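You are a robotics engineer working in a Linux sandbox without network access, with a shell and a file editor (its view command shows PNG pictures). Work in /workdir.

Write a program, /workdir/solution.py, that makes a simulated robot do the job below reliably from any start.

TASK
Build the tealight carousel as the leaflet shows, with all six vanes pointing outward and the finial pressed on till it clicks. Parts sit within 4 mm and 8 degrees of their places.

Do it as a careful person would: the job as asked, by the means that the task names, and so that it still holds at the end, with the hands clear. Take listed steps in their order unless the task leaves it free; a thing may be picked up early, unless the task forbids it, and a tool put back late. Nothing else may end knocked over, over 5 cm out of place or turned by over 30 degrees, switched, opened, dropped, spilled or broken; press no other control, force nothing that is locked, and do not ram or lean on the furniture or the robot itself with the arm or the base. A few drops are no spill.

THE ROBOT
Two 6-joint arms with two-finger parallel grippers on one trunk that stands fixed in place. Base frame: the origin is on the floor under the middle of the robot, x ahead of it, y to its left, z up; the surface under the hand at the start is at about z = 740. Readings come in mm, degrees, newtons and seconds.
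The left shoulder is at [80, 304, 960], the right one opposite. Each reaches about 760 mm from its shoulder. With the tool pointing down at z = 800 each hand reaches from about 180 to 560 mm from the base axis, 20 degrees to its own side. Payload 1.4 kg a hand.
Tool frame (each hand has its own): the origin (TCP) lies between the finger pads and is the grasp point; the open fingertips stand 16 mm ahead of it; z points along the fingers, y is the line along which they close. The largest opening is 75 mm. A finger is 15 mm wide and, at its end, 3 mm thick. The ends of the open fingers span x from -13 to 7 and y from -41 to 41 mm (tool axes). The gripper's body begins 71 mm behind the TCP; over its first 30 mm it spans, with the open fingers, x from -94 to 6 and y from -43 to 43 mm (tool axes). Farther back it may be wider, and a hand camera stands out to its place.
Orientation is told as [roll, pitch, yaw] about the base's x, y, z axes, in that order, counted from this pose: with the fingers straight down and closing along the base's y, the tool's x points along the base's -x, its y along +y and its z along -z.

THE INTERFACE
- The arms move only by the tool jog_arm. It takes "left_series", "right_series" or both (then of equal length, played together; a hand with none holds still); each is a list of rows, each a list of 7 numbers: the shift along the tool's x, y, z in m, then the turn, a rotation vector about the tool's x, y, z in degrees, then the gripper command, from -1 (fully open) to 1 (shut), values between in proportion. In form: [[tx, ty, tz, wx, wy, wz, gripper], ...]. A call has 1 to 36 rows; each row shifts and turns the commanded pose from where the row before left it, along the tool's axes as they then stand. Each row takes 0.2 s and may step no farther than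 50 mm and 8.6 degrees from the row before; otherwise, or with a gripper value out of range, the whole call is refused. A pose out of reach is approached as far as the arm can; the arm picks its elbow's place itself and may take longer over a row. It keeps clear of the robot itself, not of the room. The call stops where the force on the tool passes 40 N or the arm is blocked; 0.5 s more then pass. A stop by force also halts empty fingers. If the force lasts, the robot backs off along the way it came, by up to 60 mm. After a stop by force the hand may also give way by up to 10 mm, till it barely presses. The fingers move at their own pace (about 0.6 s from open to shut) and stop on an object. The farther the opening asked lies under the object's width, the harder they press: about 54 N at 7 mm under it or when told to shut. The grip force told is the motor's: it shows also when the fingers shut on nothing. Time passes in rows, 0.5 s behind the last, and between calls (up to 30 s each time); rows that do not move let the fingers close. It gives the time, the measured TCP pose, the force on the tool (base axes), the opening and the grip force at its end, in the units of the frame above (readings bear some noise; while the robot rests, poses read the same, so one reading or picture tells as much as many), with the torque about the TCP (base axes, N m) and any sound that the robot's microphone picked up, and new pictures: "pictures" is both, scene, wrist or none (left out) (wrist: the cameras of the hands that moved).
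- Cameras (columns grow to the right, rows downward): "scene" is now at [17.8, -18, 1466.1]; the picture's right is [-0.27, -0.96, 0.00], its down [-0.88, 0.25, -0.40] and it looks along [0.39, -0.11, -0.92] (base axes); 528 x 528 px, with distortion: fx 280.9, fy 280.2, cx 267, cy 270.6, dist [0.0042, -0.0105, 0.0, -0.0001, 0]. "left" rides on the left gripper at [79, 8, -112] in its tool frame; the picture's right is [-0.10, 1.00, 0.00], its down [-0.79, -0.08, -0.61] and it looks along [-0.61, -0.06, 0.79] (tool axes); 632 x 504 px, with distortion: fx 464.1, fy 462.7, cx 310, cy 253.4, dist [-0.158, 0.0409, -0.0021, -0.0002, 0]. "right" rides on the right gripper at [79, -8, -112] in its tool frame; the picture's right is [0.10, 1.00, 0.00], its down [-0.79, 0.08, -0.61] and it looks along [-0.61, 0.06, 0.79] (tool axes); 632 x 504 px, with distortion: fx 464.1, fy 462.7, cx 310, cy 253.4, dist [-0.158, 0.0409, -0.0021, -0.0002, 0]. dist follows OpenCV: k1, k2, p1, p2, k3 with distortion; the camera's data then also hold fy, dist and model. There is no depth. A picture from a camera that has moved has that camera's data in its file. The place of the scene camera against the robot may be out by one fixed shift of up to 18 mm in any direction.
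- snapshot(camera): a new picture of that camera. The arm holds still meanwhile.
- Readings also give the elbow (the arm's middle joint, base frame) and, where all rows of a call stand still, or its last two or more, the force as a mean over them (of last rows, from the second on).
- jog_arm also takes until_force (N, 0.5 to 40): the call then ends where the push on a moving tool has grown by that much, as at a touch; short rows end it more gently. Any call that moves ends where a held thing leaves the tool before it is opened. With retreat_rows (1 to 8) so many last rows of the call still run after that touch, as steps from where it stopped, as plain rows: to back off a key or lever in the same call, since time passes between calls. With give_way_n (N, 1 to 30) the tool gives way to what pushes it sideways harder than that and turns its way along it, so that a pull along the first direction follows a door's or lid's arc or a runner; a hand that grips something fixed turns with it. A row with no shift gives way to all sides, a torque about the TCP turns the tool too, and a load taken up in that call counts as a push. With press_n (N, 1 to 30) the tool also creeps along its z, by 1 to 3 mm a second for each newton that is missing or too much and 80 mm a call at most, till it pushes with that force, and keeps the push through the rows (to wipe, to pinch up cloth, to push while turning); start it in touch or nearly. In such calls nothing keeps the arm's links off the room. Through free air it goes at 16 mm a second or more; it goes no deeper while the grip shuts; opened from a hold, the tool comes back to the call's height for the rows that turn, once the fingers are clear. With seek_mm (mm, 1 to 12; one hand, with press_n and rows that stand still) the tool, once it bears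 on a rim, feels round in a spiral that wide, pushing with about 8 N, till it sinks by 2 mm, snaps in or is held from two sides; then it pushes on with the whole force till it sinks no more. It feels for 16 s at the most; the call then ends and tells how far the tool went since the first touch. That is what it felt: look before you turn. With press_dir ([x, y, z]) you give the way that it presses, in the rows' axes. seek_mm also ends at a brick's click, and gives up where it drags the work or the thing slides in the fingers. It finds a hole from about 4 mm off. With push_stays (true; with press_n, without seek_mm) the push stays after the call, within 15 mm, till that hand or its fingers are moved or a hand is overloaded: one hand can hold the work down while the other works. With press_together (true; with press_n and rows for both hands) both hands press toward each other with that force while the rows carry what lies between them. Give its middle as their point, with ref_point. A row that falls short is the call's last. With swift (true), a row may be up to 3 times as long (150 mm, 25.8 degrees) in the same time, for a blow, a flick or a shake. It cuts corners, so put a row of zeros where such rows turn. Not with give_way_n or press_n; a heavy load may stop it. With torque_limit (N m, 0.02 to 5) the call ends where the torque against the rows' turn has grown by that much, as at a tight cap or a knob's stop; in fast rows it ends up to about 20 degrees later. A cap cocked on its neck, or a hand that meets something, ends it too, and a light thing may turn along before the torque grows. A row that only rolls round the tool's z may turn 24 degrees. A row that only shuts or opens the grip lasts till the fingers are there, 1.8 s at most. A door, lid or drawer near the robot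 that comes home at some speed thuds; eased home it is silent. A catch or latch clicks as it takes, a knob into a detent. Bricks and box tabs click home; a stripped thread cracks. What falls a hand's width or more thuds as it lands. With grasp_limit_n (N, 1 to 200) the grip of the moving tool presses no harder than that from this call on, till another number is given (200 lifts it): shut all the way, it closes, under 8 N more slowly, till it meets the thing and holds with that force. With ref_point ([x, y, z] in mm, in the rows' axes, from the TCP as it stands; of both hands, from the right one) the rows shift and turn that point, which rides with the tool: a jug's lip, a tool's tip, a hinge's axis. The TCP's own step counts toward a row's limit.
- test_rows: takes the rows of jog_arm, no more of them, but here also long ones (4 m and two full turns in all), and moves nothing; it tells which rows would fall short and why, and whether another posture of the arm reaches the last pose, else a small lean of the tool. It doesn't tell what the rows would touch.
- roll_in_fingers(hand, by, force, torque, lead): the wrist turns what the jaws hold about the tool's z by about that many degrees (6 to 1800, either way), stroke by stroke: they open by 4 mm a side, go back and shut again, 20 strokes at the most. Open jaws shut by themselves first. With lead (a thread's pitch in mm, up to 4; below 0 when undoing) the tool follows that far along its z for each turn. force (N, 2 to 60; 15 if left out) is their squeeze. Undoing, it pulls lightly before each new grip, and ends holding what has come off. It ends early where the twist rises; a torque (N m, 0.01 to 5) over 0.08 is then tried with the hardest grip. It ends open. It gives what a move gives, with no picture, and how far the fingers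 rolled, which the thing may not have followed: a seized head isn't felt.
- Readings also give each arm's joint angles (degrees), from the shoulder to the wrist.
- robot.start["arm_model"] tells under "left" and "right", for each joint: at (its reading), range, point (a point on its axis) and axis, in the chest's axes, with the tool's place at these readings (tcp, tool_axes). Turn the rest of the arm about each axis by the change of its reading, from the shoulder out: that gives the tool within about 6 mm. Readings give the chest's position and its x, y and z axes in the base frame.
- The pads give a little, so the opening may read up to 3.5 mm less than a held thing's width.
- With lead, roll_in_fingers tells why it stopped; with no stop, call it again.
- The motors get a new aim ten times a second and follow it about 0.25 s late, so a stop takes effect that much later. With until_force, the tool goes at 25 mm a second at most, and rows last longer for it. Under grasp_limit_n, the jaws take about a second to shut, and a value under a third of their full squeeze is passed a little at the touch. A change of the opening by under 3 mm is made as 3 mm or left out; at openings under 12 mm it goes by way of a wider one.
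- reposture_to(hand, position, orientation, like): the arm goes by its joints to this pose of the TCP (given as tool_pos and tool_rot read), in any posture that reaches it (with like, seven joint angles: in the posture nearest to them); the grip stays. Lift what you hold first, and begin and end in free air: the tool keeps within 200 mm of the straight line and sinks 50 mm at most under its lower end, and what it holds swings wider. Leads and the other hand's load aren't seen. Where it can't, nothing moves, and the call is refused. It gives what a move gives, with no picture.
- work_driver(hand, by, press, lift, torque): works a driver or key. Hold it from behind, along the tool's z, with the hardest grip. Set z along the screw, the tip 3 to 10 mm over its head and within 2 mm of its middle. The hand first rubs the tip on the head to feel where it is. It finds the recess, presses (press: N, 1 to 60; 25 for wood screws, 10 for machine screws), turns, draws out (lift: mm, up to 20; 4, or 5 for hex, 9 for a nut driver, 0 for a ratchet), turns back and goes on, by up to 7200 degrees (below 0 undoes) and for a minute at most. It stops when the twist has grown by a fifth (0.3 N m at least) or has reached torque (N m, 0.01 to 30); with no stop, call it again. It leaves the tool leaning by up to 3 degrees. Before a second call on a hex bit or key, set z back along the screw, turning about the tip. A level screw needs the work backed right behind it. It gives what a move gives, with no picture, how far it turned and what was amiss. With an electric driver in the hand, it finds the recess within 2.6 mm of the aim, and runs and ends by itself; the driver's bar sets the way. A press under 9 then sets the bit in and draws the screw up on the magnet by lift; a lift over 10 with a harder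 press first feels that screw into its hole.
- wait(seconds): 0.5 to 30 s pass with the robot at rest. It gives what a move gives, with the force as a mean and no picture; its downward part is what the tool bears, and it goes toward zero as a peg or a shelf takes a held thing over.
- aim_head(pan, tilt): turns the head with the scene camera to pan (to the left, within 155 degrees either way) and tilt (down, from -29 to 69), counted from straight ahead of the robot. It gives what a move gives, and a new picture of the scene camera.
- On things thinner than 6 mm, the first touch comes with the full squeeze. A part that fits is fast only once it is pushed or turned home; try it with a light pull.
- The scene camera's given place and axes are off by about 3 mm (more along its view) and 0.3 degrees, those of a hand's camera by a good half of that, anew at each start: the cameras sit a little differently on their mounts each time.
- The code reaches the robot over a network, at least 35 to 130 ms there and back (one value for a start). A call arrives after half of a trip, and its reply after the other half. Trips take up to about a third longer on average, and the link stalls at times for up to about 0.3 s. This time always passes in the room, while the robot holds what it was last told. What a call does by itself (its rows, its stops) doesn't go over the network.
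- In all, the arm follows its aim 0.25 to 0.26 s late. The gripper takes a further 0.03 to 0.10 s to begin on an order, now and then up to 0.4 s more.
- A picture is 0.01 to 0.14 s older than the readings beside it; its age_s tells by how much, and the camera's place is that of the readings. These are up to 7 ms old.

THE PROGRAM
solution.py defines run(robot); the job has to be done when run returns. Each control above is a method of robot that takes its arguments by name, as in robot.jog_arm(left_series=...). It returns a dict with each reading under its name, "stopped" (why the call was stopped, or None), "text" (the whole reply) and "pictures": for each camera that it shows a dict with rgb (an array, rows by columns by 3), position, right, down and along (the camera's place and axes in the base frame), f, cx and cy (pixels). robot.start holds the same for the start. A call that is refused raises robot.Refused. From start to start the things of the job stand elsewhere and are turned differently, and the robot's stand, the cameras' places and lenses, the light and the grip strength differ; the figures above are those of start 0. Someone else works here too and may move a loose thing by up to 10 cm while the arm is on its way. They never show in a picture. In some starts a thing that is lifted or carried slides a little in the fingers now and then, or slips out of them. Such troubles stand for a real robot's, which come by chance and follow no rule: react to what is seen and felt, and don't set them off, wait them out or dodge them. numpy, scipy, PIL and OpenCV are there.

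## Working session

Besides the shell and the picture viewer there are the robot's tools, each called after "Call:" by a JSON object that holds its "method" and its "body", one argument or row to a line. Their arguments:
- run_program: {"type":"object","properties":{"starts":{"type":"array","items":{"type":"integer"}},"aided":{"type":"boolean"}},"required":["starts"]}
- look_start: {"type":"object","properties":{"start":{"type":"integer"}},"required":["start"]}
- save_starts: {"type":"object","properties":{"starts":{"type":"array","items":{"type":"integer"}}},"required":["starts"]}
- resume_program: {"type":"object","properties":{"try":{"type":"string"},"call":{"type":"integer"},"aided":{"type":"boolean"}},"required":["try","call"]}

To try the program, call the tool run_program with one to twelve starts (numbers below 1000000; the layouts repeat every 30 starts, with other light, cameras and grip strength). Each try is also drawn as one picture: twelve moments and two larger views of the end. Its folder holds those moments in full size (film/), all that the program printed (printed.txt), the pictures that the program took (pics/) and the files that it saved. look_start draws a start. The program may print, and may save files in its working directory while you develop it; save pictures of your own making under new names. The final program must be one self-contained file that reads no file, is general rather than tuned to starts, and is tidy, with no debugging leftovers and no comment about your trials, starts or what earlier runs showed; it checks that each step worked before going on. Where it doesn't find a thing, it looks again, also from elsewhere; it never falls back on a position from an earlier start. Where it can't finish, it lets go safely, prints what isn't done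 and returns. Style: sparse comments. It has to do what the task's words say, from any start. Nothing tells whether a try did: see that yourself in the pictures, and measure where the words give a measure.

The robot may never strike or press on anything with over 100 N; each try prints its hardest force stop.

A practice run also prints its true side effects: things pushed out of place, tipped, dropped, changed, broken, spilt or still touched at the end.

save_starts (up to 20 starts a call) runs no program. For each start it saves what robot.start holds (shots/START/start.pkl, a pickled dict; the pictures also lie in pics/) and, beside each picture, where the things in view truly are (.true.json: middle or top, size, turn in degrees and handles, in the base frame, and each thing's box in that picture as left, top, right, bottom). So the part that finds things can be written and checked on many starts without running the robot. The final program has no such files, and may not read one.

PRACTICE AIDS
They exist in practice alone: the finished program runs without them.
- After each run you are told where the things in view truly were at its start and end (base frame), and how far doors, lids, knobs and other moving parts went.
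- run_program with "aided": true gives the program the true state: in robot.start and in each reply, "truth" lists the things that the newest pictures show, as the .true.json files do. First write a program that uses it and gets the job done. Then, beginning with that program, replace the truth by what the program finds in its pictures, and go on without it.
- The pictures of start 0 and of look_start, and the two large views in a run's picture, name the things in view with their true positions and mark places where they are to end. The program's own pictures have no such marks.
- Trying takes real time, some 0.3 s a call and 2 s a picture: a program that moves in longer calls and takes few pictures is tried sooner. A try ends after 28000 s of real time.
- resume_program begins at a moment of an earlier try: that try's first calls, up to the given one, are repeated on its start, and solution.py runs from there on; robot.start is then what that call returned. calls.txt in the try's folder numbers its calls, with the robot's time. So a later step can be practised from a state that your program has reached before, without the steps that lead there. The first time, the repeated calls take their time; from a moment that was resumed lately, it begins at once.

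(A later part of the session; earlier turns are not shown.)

```bash
cd /workdir; for r in 030_start11 030_start15 030_start8 030_start25; do grep "GRASP beam" -A14 runs/$r/out.txt | cut -c1-130 | awk '{print} /opening/{exit}'; done; cat src/paths.py
```

```text
 GRASP beam right 22.27 -91.52 [254 t=649]
  look 257 r 382/438 d=16.6mm,0.6° vane12:0.58/106 0.4s
  look 259 r 374/416 d=1.3mm,0.4° 0.2s
      reach [ 0.28  2.49 -3.31]
      reach [ 0.67  0.29 -1.9 ]
      reach [ 0.58  0.38 -1.8 ]
      reach [ 0.98 -0.17 -1.71]
  look 264 r 309/350 d=1.0mm,0.2° 0.2s
      reach [ 0.41 -0.5  -2.34]
      reach [-0.01  0.13 -2.23]
      reach [-0.43  0.12 -2.22]
      reach [ 1.11  0.28 -1.74]
  look 269 r 315/356 d=0.7mm,0.0° 0.2s
    opening 27.3 [-0.38 -0.29  2.47] 
 GRASP beam right 22.27 -89.91 [224 t=564]
  look 227 r 393/427 d=8.4mm,0.8° 0.4s
  look 229 r 374/416 d=0.9mm,0.4° 0.3s
      reach [-0.13  1.78 -4.25]
      reach [-0.03  0.88 -2.55]
      reach [ 0.28  0.49 -1.86]
      reach [-2.    0.7  -1.89]
  look 234 r 274/335 d=1.1mm,0.3° vane12:0.59/61 0.2s
      reach [ 0.11  0.73 -2.65]
      reach [ 0.23  0.23 -2.25]
      reach [ 0.14 -0.19 -2.17]
      reach [ 0.61 -0.06 -1.95]
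  look 239 r 299/350 d=0.7mm,0.0° 0.2s
    opening 27.4 [ 1.16 -0.5   2.71] 
 GRASP beam right 20.0 90.33 [229 t=581]
  look 232 r 552/640 d=7.0mm,1.7° 0.5s
  look 234 r 367/429 d=1.2mm,0.3° 0.3s
      reach [-0.68  1.02 -1.65]
      reach [-2.07  1.67 -1.38]
      reach [ 1.36  0.09 -0.68]
  look 238 r 344/422 d=1.7mm,0.3° 0.2s
      reach [ 0.03 -0.49 -1.39]
  look 240 r 372/420 d=0.3mm,0.1° 0.1s
    opening 27.3 [-0.05  0.34  1.66] 
 GRASP beam right 15.0 88.85 [269 t=684]
  look 272 r 600/680 d=12.2mm,1.6° 0.6s
  look 274 r 392/477 d=1.0mm,0.2° vane11:0.59/114 0.2s
      reach [-1.34  0.01 -0.81]
  look 276 r 372/434 d=1.7mm,0.2° 0.3s
      reach [ 2.02 -0.1  -1.47]
      reach [ 0.46  0.51 -1.33]
  look 279 r 383/431 d=0.3mm,0.1° 0.1s
    opening 27.1 [-0.34 -0.61  1.63] 
TRAVEL_GAPS = np.array([30, 18, 14])  # to the parts, the room and the other arm
ARM_GAP = 38.0  # kept between the two arms on top of any other gap


class Room:
    """The free space of one arm among the parts, the bench and the other arm."""

    def __init__(self, bench, arm, ignore=(), alone=False, ahead=()):
        """Ahead are postures that the other arm is about to take."""
        self.arm, self.bench = arm, bench
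        solids = bench.solids(but=(arm.held, *ignore)) + [(part.pose, part.holder) for part in ignore if part.holder]
        skins = [apply(T, shape.skin) for T, shape in solids]
        self.tree = cKDTree(np.vstack(skins + [np.zeros(3)]), leafsize=32, balanced_tree=False)
        centres, radii = arm.partner.balls(np.array([arm.partner.q, *ahead]))
        self.others = None if alone else (centres.reshape(-1, 3), np.tile(radii, len(centres)))

    def gaps(self, q, opening=None, load=None):
        """For each posture, the least gaps to the parts, to the room and to the other arm."""
        centres, radii = self.arm.balls(q, opening, load)
        joints = self.arm.chain.frames(q)[1]
        parts = self.tree.query(centres, distance_upper_bound=85)[0] - radii
        room = np.minimum(self.bench.headroom(centres), np.linalg.norm(centres - joints[:, :1], axis=2) - 62) - radii
        other = np.full(len(centres), np.inf) if self.others is None else self.apart(centres, radii)
        return np.c_[parts.min(1), np.minimum(room.min(1), self.arm.camera_gap(q)), other]

    def clearance(self, q, opening=None, load=None):
        return self.gaps(q, opening, load).min(1)

    def apart(self, centres, radii):
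        gaps = (cdist(centres.reshape(-1, 3), self.others[0]) - self.others[1]).min(1)
        return (gaps.reshape(len(centres), -1) - radii).min(1) - ARM_GAP

    def route(self, goal):
        """A path of postures to the goal that keeps clear of everything, or None."""
        arm, load = self.arm, self.arm.load()
        ends = np.array([arm.q, goal])
        spare = self.gaps(ends, load=load)
        if spare[1].min() < 0:
            return None

        def free(q):
            away = cdist(q * LEVER, ends * LEVER)
            needed = (spare - 2 + away[..., None] * [0.22, 0.1, 0.1] / spread).min(1)
            return (self.gaps(q, load=load) >= np.minimum(needed, TRAVEL_GAPS)).all(1)

        def between(a, b):
            q = np.linspace(a, b, int(np.linalg.norm((b - a) * LEVER) / 14) + 3)
            return free(q[1::4]).all() and free(q).all()

        random = np.random.default_rng(0)
        for spread in (1, 2, 3):
            if between(*ends):
                return [goal]
            nodes = arm.chain.fk(ends[0] + np.clip(random.uniform(-0.4, 1.4, (500, 1)), 0, 1) * (ends[1] - ends[0]))
            nodes[:, :3, 3] += (random.normal(0, 35, (500, 3)) + [0, 0, 50]) * spread * random.uniform(0.2, 1.3, (500, 1))
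            nodes[:, :3, :3] = Rotation.from_rotvec(random.normal(0, 0.08 * spread, (500, 3))).as_matrix() @ nodes[:, :3, :3]
            ways_out = [shift(z=up) @ T @ shift(z=-back) for T in arm.chain.fk(ends) for up in (0, 50, 110) for back in (20, 60)]
            nodes = arm.chain.ik(np.concatenate([ways_out, nodes]))
            nodes = nodes[arm.chain.margin(nodes) > 3]
            nodes = np.vstack([ends, nodes[free(nodes)][:70]])
            costs = cdist(nodes * LEVER, nodes * LEVER) + 60
            costs[0, 1] = costs[1, 0] = 0
            known = set()
            for _ in range(250):
                before = dijkstra(costs, indices=1, return_predecessors=True)[1]
                if before[0] < 0:
                    break
                path = [0]
                while path[-1] != 1:
                    path.append(before[path[-1]])
                for a, b in zip(path, path[1:]):
                    if (a, b) not in known and not between(nodes[a], nodes[b]):
                        costs[a, b] = costs[b, a] = 0
                        break
                    known.add((a, b))
                else:
                    return nodes[path[1:]]
        return None

    def viewpoint(self, points, beside=None, distances=(220, 270, 340, 420)):
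        """A posture from which the camera sees the points and the base, if need be from another side than the eye beside."""
        arm, focus = self.arm, points.mean(0)
        poses, costs = [], []
        for bearing, dip in itertools.product(range(-180, 180, 10), (12, 20, 28, 36, 46, 58)):
            sight = rz(bearing) @ ry(dip) @ [1, 0, 0]
            apart = 1 if beside is None else np.linalg.norm(np.cross(sight, unit(focus - beside)))
            for distance, above in itertools.product(distances, (-5, 4, 14)):
                hand = pointing(bearing, 52 - dip + above)
                hand[:3, 3] = focus - distance * sight - apply(hand, arm.mount[:3, 3])
                poses.append(hand)
                costs.append(distance / 10 + 70 * (1 - apart) + abs(dip - 28) / 4)
        poses = np.array(poses)
        q, cameras = arm.joints_for(poses), poses @ arm.mount
        costs = np.array(costs) - 0.4 * np.minimum(arm.chain.margin(q), 15) + 0.05 * np.abs(q[:, 5])
        for wanted, weight in [(points, 80)] + [(apply(base.pose, base.kind.sparse[::20]), 20) for base in self.bench.all(BASE)]:
            x, y, z = np.moveaxis((wanted - cameras[:, None, :3, 3]) @ cameras[:, :3, :3], -1, 0)
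            costs += weight * np.mean((np.abs(x) > 0.66 * z) | (np.abs(y + 0.1 * z) > 0.44 * z), axis=1)
        order = [k for k in np.argsort(costs) if arm.chain.margin(q[k]) > 4][:240]
        best, least = None, np.inf
        for k in np.array(order, int)[(self.gaps(q[order], WIDE_OPEN) > TRAVEL_GAPS + 5).all(1)] if order else []:
            if costs[k] < least:
                cost = costs[k] + 60 * np.mean(self.bench.hidden(arm, poses[k], points))
                if cost < least:
                    best, least = q[k], cost
        return best
```

```bash
cd /workdir; cat src/vision.py
```

```text
# Cues: how the colour changes towards the inside of an outline.
PLAIN, LIGHTER, DARKER, REDDER = (0, 0, 0), (1, 1, 1), (-1, -1, -1), (1, -1, 0)
# Paints: log red/green, log blue/green and log green against the mat, as mean and width.
MAT, WHITE, RED, WALNUT, BEECH, BRASS, FIR = range(7)
PAINTS = [((0, 0, -0.05), (0.04, 0.045, 0.4)), ((0.13, 0.07, 0.52), (0.06, 0.12, 0.22)),
          ((0.92, -0.05, -0.75), (0.17, 0.12, 0.45)), ((0.42, -0.11, -0.65), (0.08, 0.07, 0.4)),
          ((0.37, -0.26, 0.02), (0.07, 0.09, 0.27)), ((0.48, -0.8, -0.5), (0.14, 0.25, 0.6)),
          ((-0.19, -0.28, -0.4), (0.07, 0.07, 0.3))]


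class Shape:
    """Sharp edges, turned flanks and convex solids of a part, in its own frame."""

    def __init__(self, step=1.5):
        self.step = step
        self.marks = np.zeros((0, 9))
        self.flanks = np.zeros((0, 8))
        self.balls = np.zeros((0, 4))
        self.solids, self.corners, self.paints = [], [], []

    def mark(self, pts, tangents, cue):
        rows = np.c_[pts, np.broadcast_to(tangents, pts.shape), np.broadcast_to(cue, pts.shape)]
        self.marks = np.vstack([self.marks, rows])

    def line(self, a, b, cue=PLAIN):
        a, b = np.asarray(a, float), np.asarray(b, float)
        n = max(1, int(np.linalg.norm(b - a) / self.step) - 1)
        self.mark(a + np.outer(np.arange(1, n + 1) / (n + 1), b - a), unit(b - a), cue)

    def outline(self, pts, cue=PLAIN):
        for a, b in zip(pts, np.roll(pts, -1, axis=0)):
            self.line(a, b, cue)

    def circle(self, r, z, at=(0, 0), cue=PLAIN):
        n = max(16, int(2 * math.pi * r / self.step))
        a = np.arange(n) * 2 * math.pi / n
        self.mark(np.c_[at[0] + r * np.cos(a), at[1] + r * np.sin(a), np.full(n, z)], np.c_[-np.sin(a), np.cos(a), 0 * a], cue)

    def solid(self, pts, paint=None):
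        pts = np.asarray(pts, float)
        self.solids.append(np.unique(np.round(ConvexHull(pts).equations, 4), axis=0))
        self.corners.append(pts)
        self.paints.append(paint)
        self.balls = np.vstack([self.balls, np.r_[pts.mean(0), np.linalg.norm(pts - pts.mean(0), axis=1).max()]])

    def prism(self, low, high, paint=None, edges="low high side"):
        self.solid(np.vstack([low, high]), paint)
        if "low" in edges:
            self.outline(low)
        if "high" in edges:
            self.outline(high)
        if "side" in edges:
            for a, b in zip(low, high):
                self.line(a, b)

    def box(self, xs, ys, zs, paint=None, edges="low high side", turn=0):
        self.prism(rectangle(xs, ys, zs[0], turn), rectangle(xs, ys, zs[1], turn), paint, edges)

    def turned(self, profile, paint=None, rims=(), at=(0, 0), cue=PLAIN, flanks=True):
        """A body of revolution from (radius, height) pairs; rims lists the corners that show as circles."""
        a = np.arange(14) * math.pi / 7
        for (r0, z0), (r1, z1) in zip(profile, profile[1:]):
            if z1 - z0 < 0.01:
                continue
            self.solid([(at[0] + r * math.cos(t), at[1] + r * math.sin(t), z) for r, z in ((r0, z0), (r1, z1)) for t in a], paint)
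            if flanks:
                n = max(1, int((z1 - z0) / self.step))
                t = (np.arange(n) + 0.5) / n
                rows = np.c_[np.tile(at, (n, 1)), z0 + t * (z1 - z0), r0 + t * (r1 - r0), np.tile([(r1 - r0) / (z1 - z0), *cue], (n, 1))]
                self.flanks = np.vstack([self.flanks, rows])
        for k in rims:
            self.circle(*profile[k], at)

    def edges(self, eye):
        """Rows of point, direction and cue for the edges as seen from the eye."""
        x, y, z, r, slope = self.flanks[:, :5].T
        dx, dy = eye[0] - x, eye[1] - y
        c = (r + slope * (eye[2] - z)) / np.maximum(np.hypot(dx, dy), 1e-6)
        rows = [self.marks]
        for sign in (-1, 1):
            a = np.arctan2(dy, dx) + sign * np.arccos(np.clip(c, -1, 1))
            tangents = sign * np.c_[slope * np.cos(a), slope * np.sin(a), np.ones(len(a))]
            rows.append(np.c_[x + r * np.cos(a), y + r * np.sin(a), z, tangents, self.flanks[:, 5:]][np.abs(c) < 0.97])
        return np.vstack(rows)

    def distances(self, pts):
        """Roughly how far the points lie outside each solid."""
        return np.array([(pts @ planes[:, :3].T + planes[:, 3]).max(1) for planes in self.solids])

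    @cached_property
    def skin(self):
        """Points spread over the solids' surfaces."""
        pts, spacing = [], 4.0
        for corners in self.corners:
            for a, b, c in corners[ConvexHull(corners).simplices]:
                n = int(max(np.linalg.norm([b - a, c - b, a - c], axis=1)) / spacing) + 1
                u, v = np.nonzero(np.tri(n + 1)[::-1])
                pts.append(a + np.outer(u / n, b - a) + np.outer(v / n, c - a))
        pts = np.vstack(pts)
        return pts[np.unique(np.round(pts / spacing), axis=0, return_index=True)[1]]

    def hides(self, eye, pts, swell=-0.12):
        """Which of the points lie behind this shape's solids."""
        hidden = np.zeros(len(pts), bool)
        rays = pts - eye
        towards = self.balls[:, :3] - eye
        along = towards @ rays.T / np.linalg.norm(rays, axis=1)
        close = (towards ** 2).sum(1)[:, None] - along ** 2 < (self.balls[:, 3:] + max(swell, 0)) ** 2
        for k in np.nonzero(close.any(1))[0]:
            planes, near = self.solids[k], np.nonzero(close[k])[0]
            gap = planes[:, :3] @ eye + planes[:, 3] - swell
            rate = rays[near] @ planes[:, :3].T
            t = -gap / np.where(np.abs(rate) < 1e-9, 1e-9, rate)
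            enter = np.where(rate < 0, t, 0).max(1)
            leave = np.where(rate >= 0, t, 1).min(1)
            hidden[near[np.maximum(enter, 0) < np.minimum(leave, 1)]] = True
        return hidden


def rectangle(xs, ys, z, turn=0):
    return np.array([(xs[0], ys[0], z), (xs[1], ys[0], z), (xs[1], ys[1], z), (xs[0], ys[1], z)], float) @ rz(turn).T


class Picture:
    """A camera picture with its lens, its colour gradients and its paints."""

    def __init__(self, data):
        self.rgb = np.asarray(data["rgb"])
        self.height, self.width = self.rgb.shape[:2]
        self.focal = np.array([data["f"], data.get("fy", data["f"])], float)
        self.centre = np.array([data["cx"], data["cy"]], float)
        self.dist = np.zeros(5) if data.get("dist") is None else np.asarray(data["dist"], float)
        u, _, vt = np.linalg.svd(np.array([data["right"], data["down"], data["along"]], float).T)
        self.read = pose(u @ vt, data["position"])
        self.soft = cv2.GaussianBlur(self.rgb.astype(np.float32), (0, 0), 0.7)
        self.gradients = self.paints = None

    def project(self, pts):
        """Pixels of points in the camera frame, and which of them fall in the picture."""
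        depth = np.maximum(pts[..., 2], 1.0)
        x, y = pts[..., 0] / depth, pts[..., 1] / depth
        r2 = x * x + y * y
        k1, k2, p1, p2, k3 = self.dist
        k = 1 + r2 * (k1 + r2 * (k2 + r2 * k3))
        uv = np.stack([x * k + 2 * p1 * x * y + p2 * (r2 + 2 * x * x), y * k + 2 * p2 * x * y + p1 * (r2 + 2 * y * y)], -1)
        uv = uv * self.focal + self.centre
        inside = (uv[..., 0] > 3) & (uv[..., 0] < self.width - 4) & (uv[..., 1] > 3) & (uv[..., 1] < self.height - 4)
        return uv, inside & (pts[..., 2] > 20) & (r2 < 2.2)

    def rays(self, uv):
        K = np.array([[self.focal[0], 0, self.centre[0]], [0, self.focal[1], self.centre[1]], [0, 0, 1]])
        xy = cv2.undistortPointsIter(np.asarray(uv, float).reshape(-1, 1, 2), K, self.dist, None, None, (3, 20, 1e-6))
        return np.c_[xy.reshape(-1, 2), np.ones(len(xy))]

    def paint_shares(self):
        """How likely each pixel shows each paint, judged against the mat's colour."""
        if self.paints is None:
            red, green, blue = np.log(self.soft + 8).transpose(2, 0, 1)
            tones = np.dstack([red - green, blue - green, green])
            greenish = (np.abs(green - (red + blue) / 2 - 0.135) < 0.06) & (np.abs(red - blue - 0.09) < 0.26)
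            tones -= np.median(tones[greenish], axis=0) if greenish.mean() > 0.02 else [-0.1, -0.14, np.median(green)]
            likely = np.array([np.exp(-0.5 * (((tones - mean) / width) ** 2).sum(-1)) for mean, width in np.float32(PAINTS)])
            self.paints = likely / (likely.sum(0) + 0.003)
        return self.paints

    def silhouette(self, T, shape, paint=None):
        """The pixels that a shape, or its solids of one paint, cover; T takes it into the camera frame."""
        mask = np.zeros((self.height, self.width), np.uint8)
        for corners, own in zip(shape.corners, shape.paints):
            pts = apply(T, corners)
            if paint in (None, own) and pts[:, 2].min() > 5:
                pts[:, :2] = np.clip(pts[:, :2], -1.1 * pts[:, 2:], 1.1 * pts[:, 2:])
                cv2.fillConvexPoly(mask, cv2.convexHull(np.int32(self.project(pts)[0].round())), 1)
        return mask

    def edge_strength(self, uv, normals, cues):
        """How much more the colour changes across than along the given edges, from 0 to 1."""
        if self.gradients is None:
            tone = cv2.GaussianBlur(np.log(self.soft + 25), (0, 0), 0.7)
            self.gradients = cv2.Sobel(tone, -1, 1, 0, scale=1 / 8), cv2.Sobel(tone, -1, 0, 1, scale=1 / 8)
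        uv = uv.astype(np.float32)
        gx, gy = (cv2.remap(g, uv[..., 0], uv[..., 1], cv2.INTER_LINEAR) for g in self.gradients)
        nx, ny = (normals[:, k, None].astype(np.float32) for k in (0, 1))
        across, along = gx * nx + gy * ny, gx * ny - gy * nx
        net = np.maximum(np.sqrt((across ** 2).sum(-1)) - 1.5 * np.sqrt((along ** 2).sum(-1)) - 0.004, 0)
        return net / (net + 0.03) * ((across * cues.astype(np.float32)).sum(-1) >= 0)

    def find_edges(self, uv, normals, cues, reach):
        """Offset along the normal to the likeliest edge at each point, and its weight."""
        half = int(math.ceil(reach)) + 2
        steps = np.arange(-half, half + 0.1, 0.5)
        tangents = normals[:, ::-1] * [1, -1]
        profile = 0
        for side in (-1.5, 0, 1.5):
            grid = ((uv + side * tangents)[:, None] + steps[None, :, None] * normals[:, None]).astype(np.float32)
            profile = profile + cv2.remap(self.soft, grid[..., 0], grid[..., 1], cv2.INTER_CUBIC, borderMode=cv2.BORDER_REPLICATE) / 3
        change = profile[:, 2:] - profile[:, :-2]
        slope = np.linalg.norm(change, axis=2)
        ratio = (change / (profile[:, 1:-1] + 25))[:, 1:-1]
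        contrast = np.linalg.norm(ratio, axis=2) * ((ratio * cues[:, None]).sum(2) >= 0)
        a, b, c = slope[:, :-2], slope[:, 1:-1], slope[:, 2:]
        offset = steps[2:-2] + 0.25 * (a - c) / np.minimum(a - 2 * b + c, -1e-6) * ((b > a) & (b >= c))
        weight = np.clip((contrast - 0.012) / (contrast + 0.03), 0, 1) * ((b > a) & (b >= c) & (b > 2.2) & (np.abs(offset) <= reach))
        best = np.argmax(weight * np.exp(-(offset / (0.9 * reach)) ** 2), axis=1)
        rows = np.arange(len(uv))
        return offset[rows, best], weight[rows, best]


class Fit:
    """Poses of hands and parts, adjusted together until their edges match the pictures."""

    def __init__(self):
        self.poses, self.free, self.shapes, self.blockers = {}, [], {}, []
        self.views, self.ties, self.muted = [], [], []
        self.scores, self.evidence, self.grounds = {}, {}, {}

    def add(self, name, T, shape=None, spread=None, parent=None, rest=None):
        """A body; with spread (mm x3, degrees x3, its own axes) it may move that far from its rest against its parent."""
        self.poses[name] = T.copy()
        if shape is not None:
            self.shapes[name] = shape
        if spread is not None:
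            if rest is None:
                rest = T if parent is None else inv(self.poses[parent]) @ T
            self.free.append(name)
            self.tie(name, parent, rest, spread)

    def tie(self, name, parent, rest, spread, point=np.eye(4)):
        """Keeps a frame that is fixed to a body near to its rest against the parent."""
        self.ties.append((name, parent, inv(rest), 1 / np.r_[spread[:3], np.radians(spread[3:])], point))

    def block(self, name, shape, swell=1.0):
        self.blockers.append((name, shape, swell))

    def view(self, picture, carrier, mount):
        self.views.append((picture, carrier, mount))

    def camera(self, view):
        return self.poses[view[1]] @ view[2]

    def samples(self, view, name, spacing=3.0):
        """The visible edge points of a body, thinned out to an even spacing in the picture."""
        eye, T = self.camera(view)[:3, 3], self.poses[name]
        marks = self.shapes[name].edges(apply(inv(T), eye))
        uv, normals, ok = self.imaged(view, name, marks)
        keep = np.nonzero(ok)[0]
        for other, shape, swell in [(n, s, -0.12 if n == name else 0.3) for n, s in self.shapes.items()] + self.blockers:
            if len(keep):
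                back = inv(self.poses[other])
                keep = keep[~shape.hides(apply(back, eye), apply(back @ T, marks[keep, :3]), swell)]
        cells = np.floor(uv[keep] / spacing) @ [2, 4000] + (np.abs(normals[keep, 0]) > 0.7)
        return marks[keep[np.unique(cells, return_index=True)[1]]]

    def imaged(self, view, name, marks):
        T = inv(self.camera(view)) @ self.poses[name]
        uv, ok = view[0].project(apply(T, marks[:, :3]))
        along = view[0].project(apply(T, marks[:, :3] + 0.1 * marks[:, 3:6]))[0] - uv
        size = np.linalg.norm(along, axis=1)
        return uv, along[:, ::-1] * [1, -1] / np.maximum(size, 1e-9)[:, None], ok & (size > 0.02)

    def indexed(self):
        return {name: 6 * k for k, name in enumerate(self.free)}

    def prior(self):
        index = self.indexed()
        H, g = np.zeros((6 * len(index),) * 2), np.zeros(6 * len(index))
        for tie in self.ties:
            miss, J = self.tie_rows(tie, index)
            H += J.T @ J
            g += J.T @ miss
        return H, g

    def step(self, delta):
        for name, k in self.indexed().items():
            self.poses[name] = nudged(self.poses[name], delta[k:k + 6])

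    def search(self, names=None, views=None):
        """Coarse match: patches of edges vote over their shifts, and the poses that suit them best are taken."""
        index = self.indexed()
        H, g = self.prior()
        views = self.views if views is None else views
        names = self.shapes if names is None else names
        H += sum(known for (k, name), known in self.evidence.items() if name not in names or self.views[k] not in views)
        cover = np.linalg.inv(H)
        patches = []
        for view in views:
            for name in names:
                marks = self.samples(view, name, 4.0)
                if len(marks) < 8 or (view, name) in self.muted:
                    continue
                marks = marks[::1 + len(marks) // 320]
                uv, normals, _ = self.imaged(view, name, marks)
                size = np.clip(np.ptp(uv, axis=0).max() / 3.5, 30, 80)
                cells = np.floor((uv - uv.min(0)) / size) @ [1, 100]
                for cell in np.unique(cells):
                    own = cells == cell
                    middle = np.tile(marks[own].mean(0), (2, 1))
                    J = self.edge_rows(view, name, middle, np.zeros((2, 2)), np.eye(2), index)[1]
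                    reach = int(np.clip(2.8 * np.sqrt(np.diag(J @ cover @ J.T).max()), 4, 48))
                    span = np.arange(-reach, reach + 1.0)
                    shifts = np.stack(np.meshgrid(span, span), -1).reshape(-1, 1, 2)
                    votes = view[0].edge_strength(uv[own] + shifts, normals[own], marks[own, 6:]).sum(1)
                    patches.append((J, reach, votes.reshape(len(span), -1).astype(np.float32)))
        if not patches:
            return self
        root = np.linalg.cholesky(cover)
        axes = root @ np.linalg.svd(np.vstack([p[0] for p in patches]) @ root, full_matrices=False)[2].T[:, :18]
        random = np.random.default_rng(0)
        best = np.zeros((1, axes.shape[1]))
        gain = np.sqrt(np.mean([np.sum((J @ axes) ** 2, axis=0) for J, _, _ in patches], axis=0))
        for blur in (None, 4, 3, 2, 2, 1, 1, 0, 0):
            jitter = 1.0 if blur is None else np.minimum((blur + 0.8) / np.maximum(gain, 1e-6), 0.5)
            count = 6000 if blur is None else 1800
            tries = np.vstack([best, best[random.integers(len(best), size=count)] + jitter * random.normal(size=(count, len(gain)))])
            score = -0.25 * (tries ** 2).sum(1)
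            for J, reach, votes in patches:
                if blur != 0:
                    width = 4 if blur is None else blur
                    votes = cv2.GaussianBlur(cv2.dilate(votes, np.ones((width + 1 | 1,) * 2, np.uint8)), (0, 0), 0.5 * width)
                at = (tries @ (J @ axes).T + reach).astype(np.float32)
                score += cv2.remap(votes, at[None, :, 0], at[None, :, 1], cv2.INTER_LINEAR)[0]
            best = tries[np.argsort(-score)[:200 if blur is None or blur > 2 else 60]]
        self.step(axes @ best[0])
        return self

    def solve(self, reaches=(3, 2.5, 2, 1.5), names=None):
        """Fine match of the named bodies' edges, each within so many pixels; bodies that don't match lose their say."""
        index = self.indexed()
        for turn, reach in enumerate(reaches):
            if turn % 2 == 0:
                sets = [(k, name, self.samples(view, name)) for k, view in enumerate(self.views)
                        for name in self.shapes if (names is None or name in names) and (view, name) not in self.muted]
                sets = [s for s in sets if len(s[2]) > 3]
            found = []
            for k, name, marks in sets:
                uv, normals, _ = self.imaged(self.views[k], name, marks)
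                offset, weight = self.views[k][0].find_edges(uv, normals, marks[:, 6:], reach)
                share = np.mean((np.abs(offset) < 1.2) & (weight > 0.25))
                found.append((uv + offset[:, None] * normals, normals, weight, np.clip(5 * share - 1.5, 0, 1) if reach <= 2 else 1))
            for _ in range(2):
                H, g = self.prior()
                self.scores, self.evidence, self.grounds = {}, {}, {}
                for (k, name, marks), (goal, normals, weight, say) in zip(sets, found):
                    miss, J, slope = self.edge_rows(self.views[k], name, marks, goal, normals, index)
                    w = say * weight / (1 + (miss / (0.4 * reach)) ** 2) ** 2 / max(1.0, 0.4 * reach) ** 2
                    self.evidence[k, name] = J.T @ (J * w[:, None])
                    H += self.evidence[k, name]
                    g += J.T @ (miss * w)
                    hit = (np.abs(miss) < 0.8) & (weight > 0.25)
                    self.scores[k, name] = int(hit.sum()), len(miss)
                    self.grounds[k, name] = np.array([slope[hit].T @ slope[hit], slope.T @ slope])
                self.step(np.linalg.solve(H, g))
        return self

    def edge_rows(self, view, name, marks, goal, normals, index):
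        picture, carrier, mount = view
        T = inv(self.camera(view)) @ self.poses[name]
        seen = apply(T, marks[:, :3])
        uv = picture.project(seen)[0]
        grad = np.stack([((picture.project(seen + 0.01 * e)[0] - uv) * normals).sum(1) * 100 for e in np.eye(3)], 1)
        J = np.zeros((len(marks), 6 * len(index)))
        if name in index:
            own = grad @ T[:3, :3]
            J[:, index[name]:index[name] + 6] += np.c_[own, np.cross(marks[:, :3], own)]
        if carrier in index:
            own = grad @ mount[:3, :3].T
            J[:, index[carrier]:index[carrier] + 6] -= np.c_[own, np.cross(apply(mount, seen), own)]
        return ((goal - uv) * normals).sum(1), J, grad @ T[:3, :3] / np.linalg.norm(grad, axis=1, keepdims=True)

    def tie_rows(self, tie, index):
        name, parent, back, weight, point = tie
        relative = (self.poses[name] if parent is None else inv(self.poses[parent]) @ self.poses[name]) @ point
        error = back @ relative
        J = np.zeros((6, 6 * len(index)))
        own = np.eye(6)
        own[:3, :3] = error[:3, :3]
        if name in index:
            J[:, index[name]:index[name] + 6] = own @ adjoint(inv(point))
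        if parent in index:
            J[:, index[parent]:index[parent] + 6] = -own @ adjoint(inv(relative))
        return -twist(error) * weight, J * weight[:, None]

    def match(self, name):
        """The share of a body's visible edge points that were found, and their number."""
        hits, count = np.sum([(0, 0)] + [s for (k, n), s in self.scores.items() if n == name], axis=0)
        return hits / max(count, 1), count

    def merit(self, name=None):
        return sum(hits - 0.3 * count for (_, n), (hits, count) in self.scores.items() if name in (None, n))

    def firmness(self, name):
        """The share of found edge points among those that pin a body down, in its worst direction."""
        hits, every = np.sum([np.array([np.eye(3)] * 2)] + [g for (k, n), g in self.grounds.items() if n == name], axis=0)
        return np.linalg.eigvals(np.linalg.solve(every, hits)).real.min()


def adjoint(T):
    R, (x, y, z) = T[:3, :3], T[:3, 3]
    return np.block([[R, np.array([[0, -z, y], [z, 0, -x], [-y, x, 0]]) @ R], [np.zeros((3, 3)), R]])
```

```bash
cd /workdir; cat my/sub.py; cat my/dev.py; cat my/show.py; cat my/zoom.py; sed -n 1,60p src/kin.py; cat my/build.sh
```

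```text
def sub(p,*pairs):
    p='/workdir/'+p; s=open(p).read()
    for a,b in pairs:
        if isinstance(a,tuple):
            assert s.count(a[0])==1,(p,a[0],s.count(a[0])); i=s.index(a[0]); j=s.index(a[1],i+1) if a[1] else len(s); s=s[:i]+b+s[j:]
        else:
            assert s.count(a)==1,(p,a,s.count(a)); s=s.replace(a,b)
    open(p,'w').write(s)
import sys,pickle,json,glob,os,time
W='/workdir/'
for f in ['kin','vision','shapes','arm','bench','paths','job']:
    if os.path.exists(W+f'src/{f}.py'): exec(open(W+f'src/{f}.py').read())
np.set_printoptions(precision=2,suppress=True,linewidth=200)
def loadpic(path):
    d=json.load(open(path[:-4]+'.json')); d['rgb']=cv2.imread(path)[:,:,::-1].copy(); return Picture(d)
def overlay(fit,view,scale=2,crop=None,flip=False,gain=1.0,names=None):
    pic=view[0]
    im=np.clip(pic.rgb[:,:,::-1].astype(float)*gain,0,255).astype(np.uint8)
    if crop is None: crop=(0,0,pic.width,pic.height)
    x0,y0,x1,y1=[int(c) for c in crop]; x0=max(x0,0); y0=max(y0,0)
    im=cv2.resize(im[y0:y1,x0:x1],None,fx=scale,fy=scale,interpolation=cv2.INTER_CUBIC)
    for n in (fit.shapes if names is None else names):
        p=fit.samples(view,n)
        if not len(p): continue
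        uv,nr,_=fit.imaged(view,n,p); off,w=pic.find_edges(uv,nr,p[:,6:],1.5)
        for (u,v),o,ww in zip(uv,off,w):
            col=(0,255,0) if abs(o)<0.8 and ww>0.25 else (255,0,255)
            cv2.circle(im,(int(((u-x0+0.5)*scale-0.5)*16),int(((v-y0+0.5)*scale-0.5)*16)),12 if scale>1.5 else 6,col,-1,cv2.LINE_AA,4)
    return im[::-1,::-1].copy() if flip else im
def tile(ims,cols):
    h=max(i.shape[0] for i in ims); w=max(i.shape[1] for i in ims)
    S=np.zeros((h*((len(ims)+cols-1)//cols),w*cols,3),np.uint8)
    for k,i in enumerate(ims): S[k//cols*h:k//cols*h+i.shape[0],k%cols*w:k%cols*w+i.shape[1]]=i
    return S
def crop(path,box,scale,gain=1,flip=True):
    im=cv2.imread(path)[box[1]:box[3],box[0]:box[2]]
    im=np.clip(255*(im/255.)**(1/gain),0,255).astype(np.uint8)
    im=cv2.resize(im,None,fx=scale,fy=scale,interpolation=cv2.INTER_CUBIC)
    return im[::-1,::-1].copy() if flip else im
def fit_dims(make,dims,fits,name_pred,keys=None,rounds=4,reach=2.5,verbose=True):
    """joint fit of shape dimensions; fits: list of Fit; bodies whose name passes name_pred use make(dims)"""
    dims=dict(dims); keys=keys or list(dims)
    for rnd in range(rounds):
        base=make(dims); vars_=[make({**dims,k:dims[k]+0.02}) for k in keys]
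        HH=np.eye(len(keys))*0.05; gg=np.zeros(len(keys))
        for f in fits:
            for n in f.shapes:
                if name_pred(n): f.shapes[n]=base
            f.solve((reach,reach))
            idx=f.indexed(); m=6*len(idx); H=np.zeros((m+len(keys),)*2); g=np.zeros(m+len(keys))
            for v in f.views:
                for n in f.shapes:
                    mk=f.samples(v,n); pts,tans=mk[:,:3],mk[:,3:6]
                    if len(pts)<4: continue
                    uv,nr,_=f.imaged(v,n,mk); off,w=v[0].find_edges(uv,nr,mk[:,6:],reach)
                    miss,J,_=f.edge_rows(v,n,mk,uv+off[:,None]*nr,nr,idx)
                    D=np.zeros((len(pts),len(keys)))
                    if name_pred(n):
                        eye=apply(inv(f.poses[n]),f.camera(v)[:3,3])
                        from scipy.spatial import cKDTree
                        for j,s in enumerate(vars_):
                            E_=s.edges(eye); P,T_=E_[:,:3],E_[:,3:6]
                            _,i=cKDTree(np.c_[P,3*T_]).query(np.c_[pts,3*tans])
                            dd=P[i]-pts; tu=tans/np.linalg.norm(tans,axis=1)[:,None]; dd-=tu*(dd*tu).sum(1)[:,None]
                            dd[np.linalg.norm(dd,axis=1)>0.05]=0
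                            D[:,j]=((f.imaged(v,n,np.c_[pts+dd,tans])[0]-uv)*nr).sum(1)/0.02
                    J=np.c_[J,D]; w=w/(1+(miss/(0.35*reach))**2)**2
                    H+=J.T@(J*w[:,None]); g+=J.T@(miss*w)
            for t in f.ties:
                miss,J=f.tie_rows(t,idx); H[:m,:m]+=J.T@J; g[:m]+=J.T@miss
            A=np.linalg.inv(H[:m,:m]); B=H[m:,:m]
            HH+=H[m:,m:]-B@A@B.T; gg+=g[m:]-B@A@g[:m]
        d=np.linalg.solve(HH,gg); sd=np.sqrt(np.diag(np.linalg.inv(HH)))
        for k,x in zip(keys,d): dims[k]+=float(np.clip(x,-1,1))
    if verbose: print(' '.join(f'{k}={dims[k]:.2f}({s:.2f})' for k,s in zip(keys,sd)))
    return dims
_logs={}
def getlog(run):
    if run not in _logs: _logs[run]=pickle.load(open(W+f'runs/{run}/log.pkl','rb'))
    return _logs[run]
def logged(run,k):
    L=getlog(run); e=L[k]; r=e[-1]; side=e[1]
    pic=Picture(r['pictures'][side]); T=read_pose(r,side); return pic,T,inv(T)@pic.read,r[side+'_opening']
def rectify(pic,cam,T,xs,zs,res=8):
    """view of the vertical plane through the axis of T, facing the camera"""
    eye=apply(inv(T),cam[:3,3]); u=unit([-eye[1],eye[0],0])
    X,Z=np.meshgrid(np.arange(xs[0],xs[1],1/res),np.arange(zs[1],zs[0],-1/res))
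    P=X[...,None]*u+Z[...,None]*np.array([0,0,1.]); uv,_=pic.project(apply(inv(cam)@T,P))
    im=cv2.remap(pic.rgb[:,:,::-1].copy(),uv[...,0].astype(np.float32),uv[...,1].astype(np.float32),cv2.INTER_CUBIC)
    for z in range(int(np.ceil(zs[0]/10))*10,int(zs[1]),10):
        y=int((zs[1]-z)*res); cv2.line(im,(0,y),(14,y),(255,255,0),1); cv2.putText(im,str(z),(14,y+4),0,0.4,(255,255,0),1)
    for x in range(int(np.ceil(xs[0]/5))*5,int(xs[1]),5):
        c=int((x-xs[0])*res); cv2.line(im,(c,0),(c,10 if x else 25),(255,255,0),1)
    return im
def harness():
    global overlay
    ov=overlay; cwd=os.getcwd(); os.chdir('/tmp'); exec(open(W+'my/harness.py').read(),globals()); os.chdir(cwd); overlay=ov; Bench.look=_look
def load_look(run,n):
    st=pickle.load(open(W+f'runs/{run}/look_{n}.pkl','rb')); job=job_from(st); pics={}
    for side,d in st['pictures'].items():
        p=Picture.__new__(Picture); vars(p).update(d); p.rgb=cv2.imdecode(d['png'],1); p.soft=cv2.GaussianBlur(p.rgb.astype(np.float32),(0,0),0.7); p.gradients=p.paints=None
        pics[job.arms[side=='right']]=p
    return job,dict(arms=list(pics),pictures=pics,unsure=[job.bench.parts[k] for k in st['unsure']],focus=[job.bench.parts[k] for k in st.get('focus',[])])
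def around(fit,view,pt,half):
    uv=view[0].project(apply(inv(fit.camera(view)),np.array([pt])))[0][0]; return (uv[0]-half,uv[1]-half,uv[0]+half,uv[1]+half)
exec(open('/workdir/my/dev.py').read()); harness()
run=sys.argv[1]; ims=[]
for n in sys.argv[2:]:
    job,k=load_look(run,int(n)); fit=job.bench.look(**k)
    ims+=[overlay(fit,v,1,flip=True) for v in fit.views]
cv2.imwrite(W+'my/a.png',tile(ims,min(3,len(ims))))
exec(open('/workdir/my/dev.py').read()); harness()
run=sys.argv[1]; ims=[]; half=int(sys.argv[2])
for n in sys.argv[3:]:
    job,k=load_look(run,int(n)); fit=job.bench.look(**k); part=[a.held for a in job.arms if a.held][0]
    for v in fit.views:
        c=around(fit,v,apply(fit.poses[part],(0,0,0)),half)
        ims+=[overlay(fit,v,200/half,c,flip=True,gain=1.5)]
cv2.imwrite(W+'my/a.png',tile(ims,min(4,len(ims))))
"""Builds the tealight carousel: finds the parts with the hand cameras, then fits them together by sight and touch."""
import contextlib
import itertools
import math
from functools import cached_property

import cv2
import numpy as np
from scipy.sparse.csgraph import dijkstra
from scipy.spatial import ConvexHull, cKDTree
from scipy.spatial.distance import cdist
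from scipy.spatial.transform import Rotation

DOWN = np.diag([-1.0, 1.0, -1.0])


def unit(v):
    v = np.asarray(v, float)
    return v / max(np.linalg.norm(v), 1e-12)


def rot(vec):
    return cv2.Rodrigues(np.asarray(vec, float))[0]


def rotvec(R):
    return Rotation.from_matrix(R).as_rotvec()


def rx(deg):
    return rot([math.radians(deg), 0, 0])


def ry(deg):
    return rot([0, math.radians(deg), 0])


def rz(deg):
    return rot([0, 0, math.radians(deg)])


def pose(R=None, p=(0, 0, 0)):
    T = np.eye(4)
    if R is not None:
        T[:3, :3] = R
    T[:3, 3] = p
    return T


def shift(x=0.0, y=0.0, z=0.0):
    return pose(None, (x, y, z))


def spin(deg):
    return pose(rz(deg))


def inv(T):
    return pose(T[:3, :3].T, -T[:3, :3].T @ T[:3, 3])

#!/bin/bash
# usage: build.sh file...   -> solution.py
cd /workdir; out=""; for f in "$@"; do cat $f; echo; echo; done > solution.py; python3 -c "import ast;ast.parse(open('/workdir/solution.py').read())"
```

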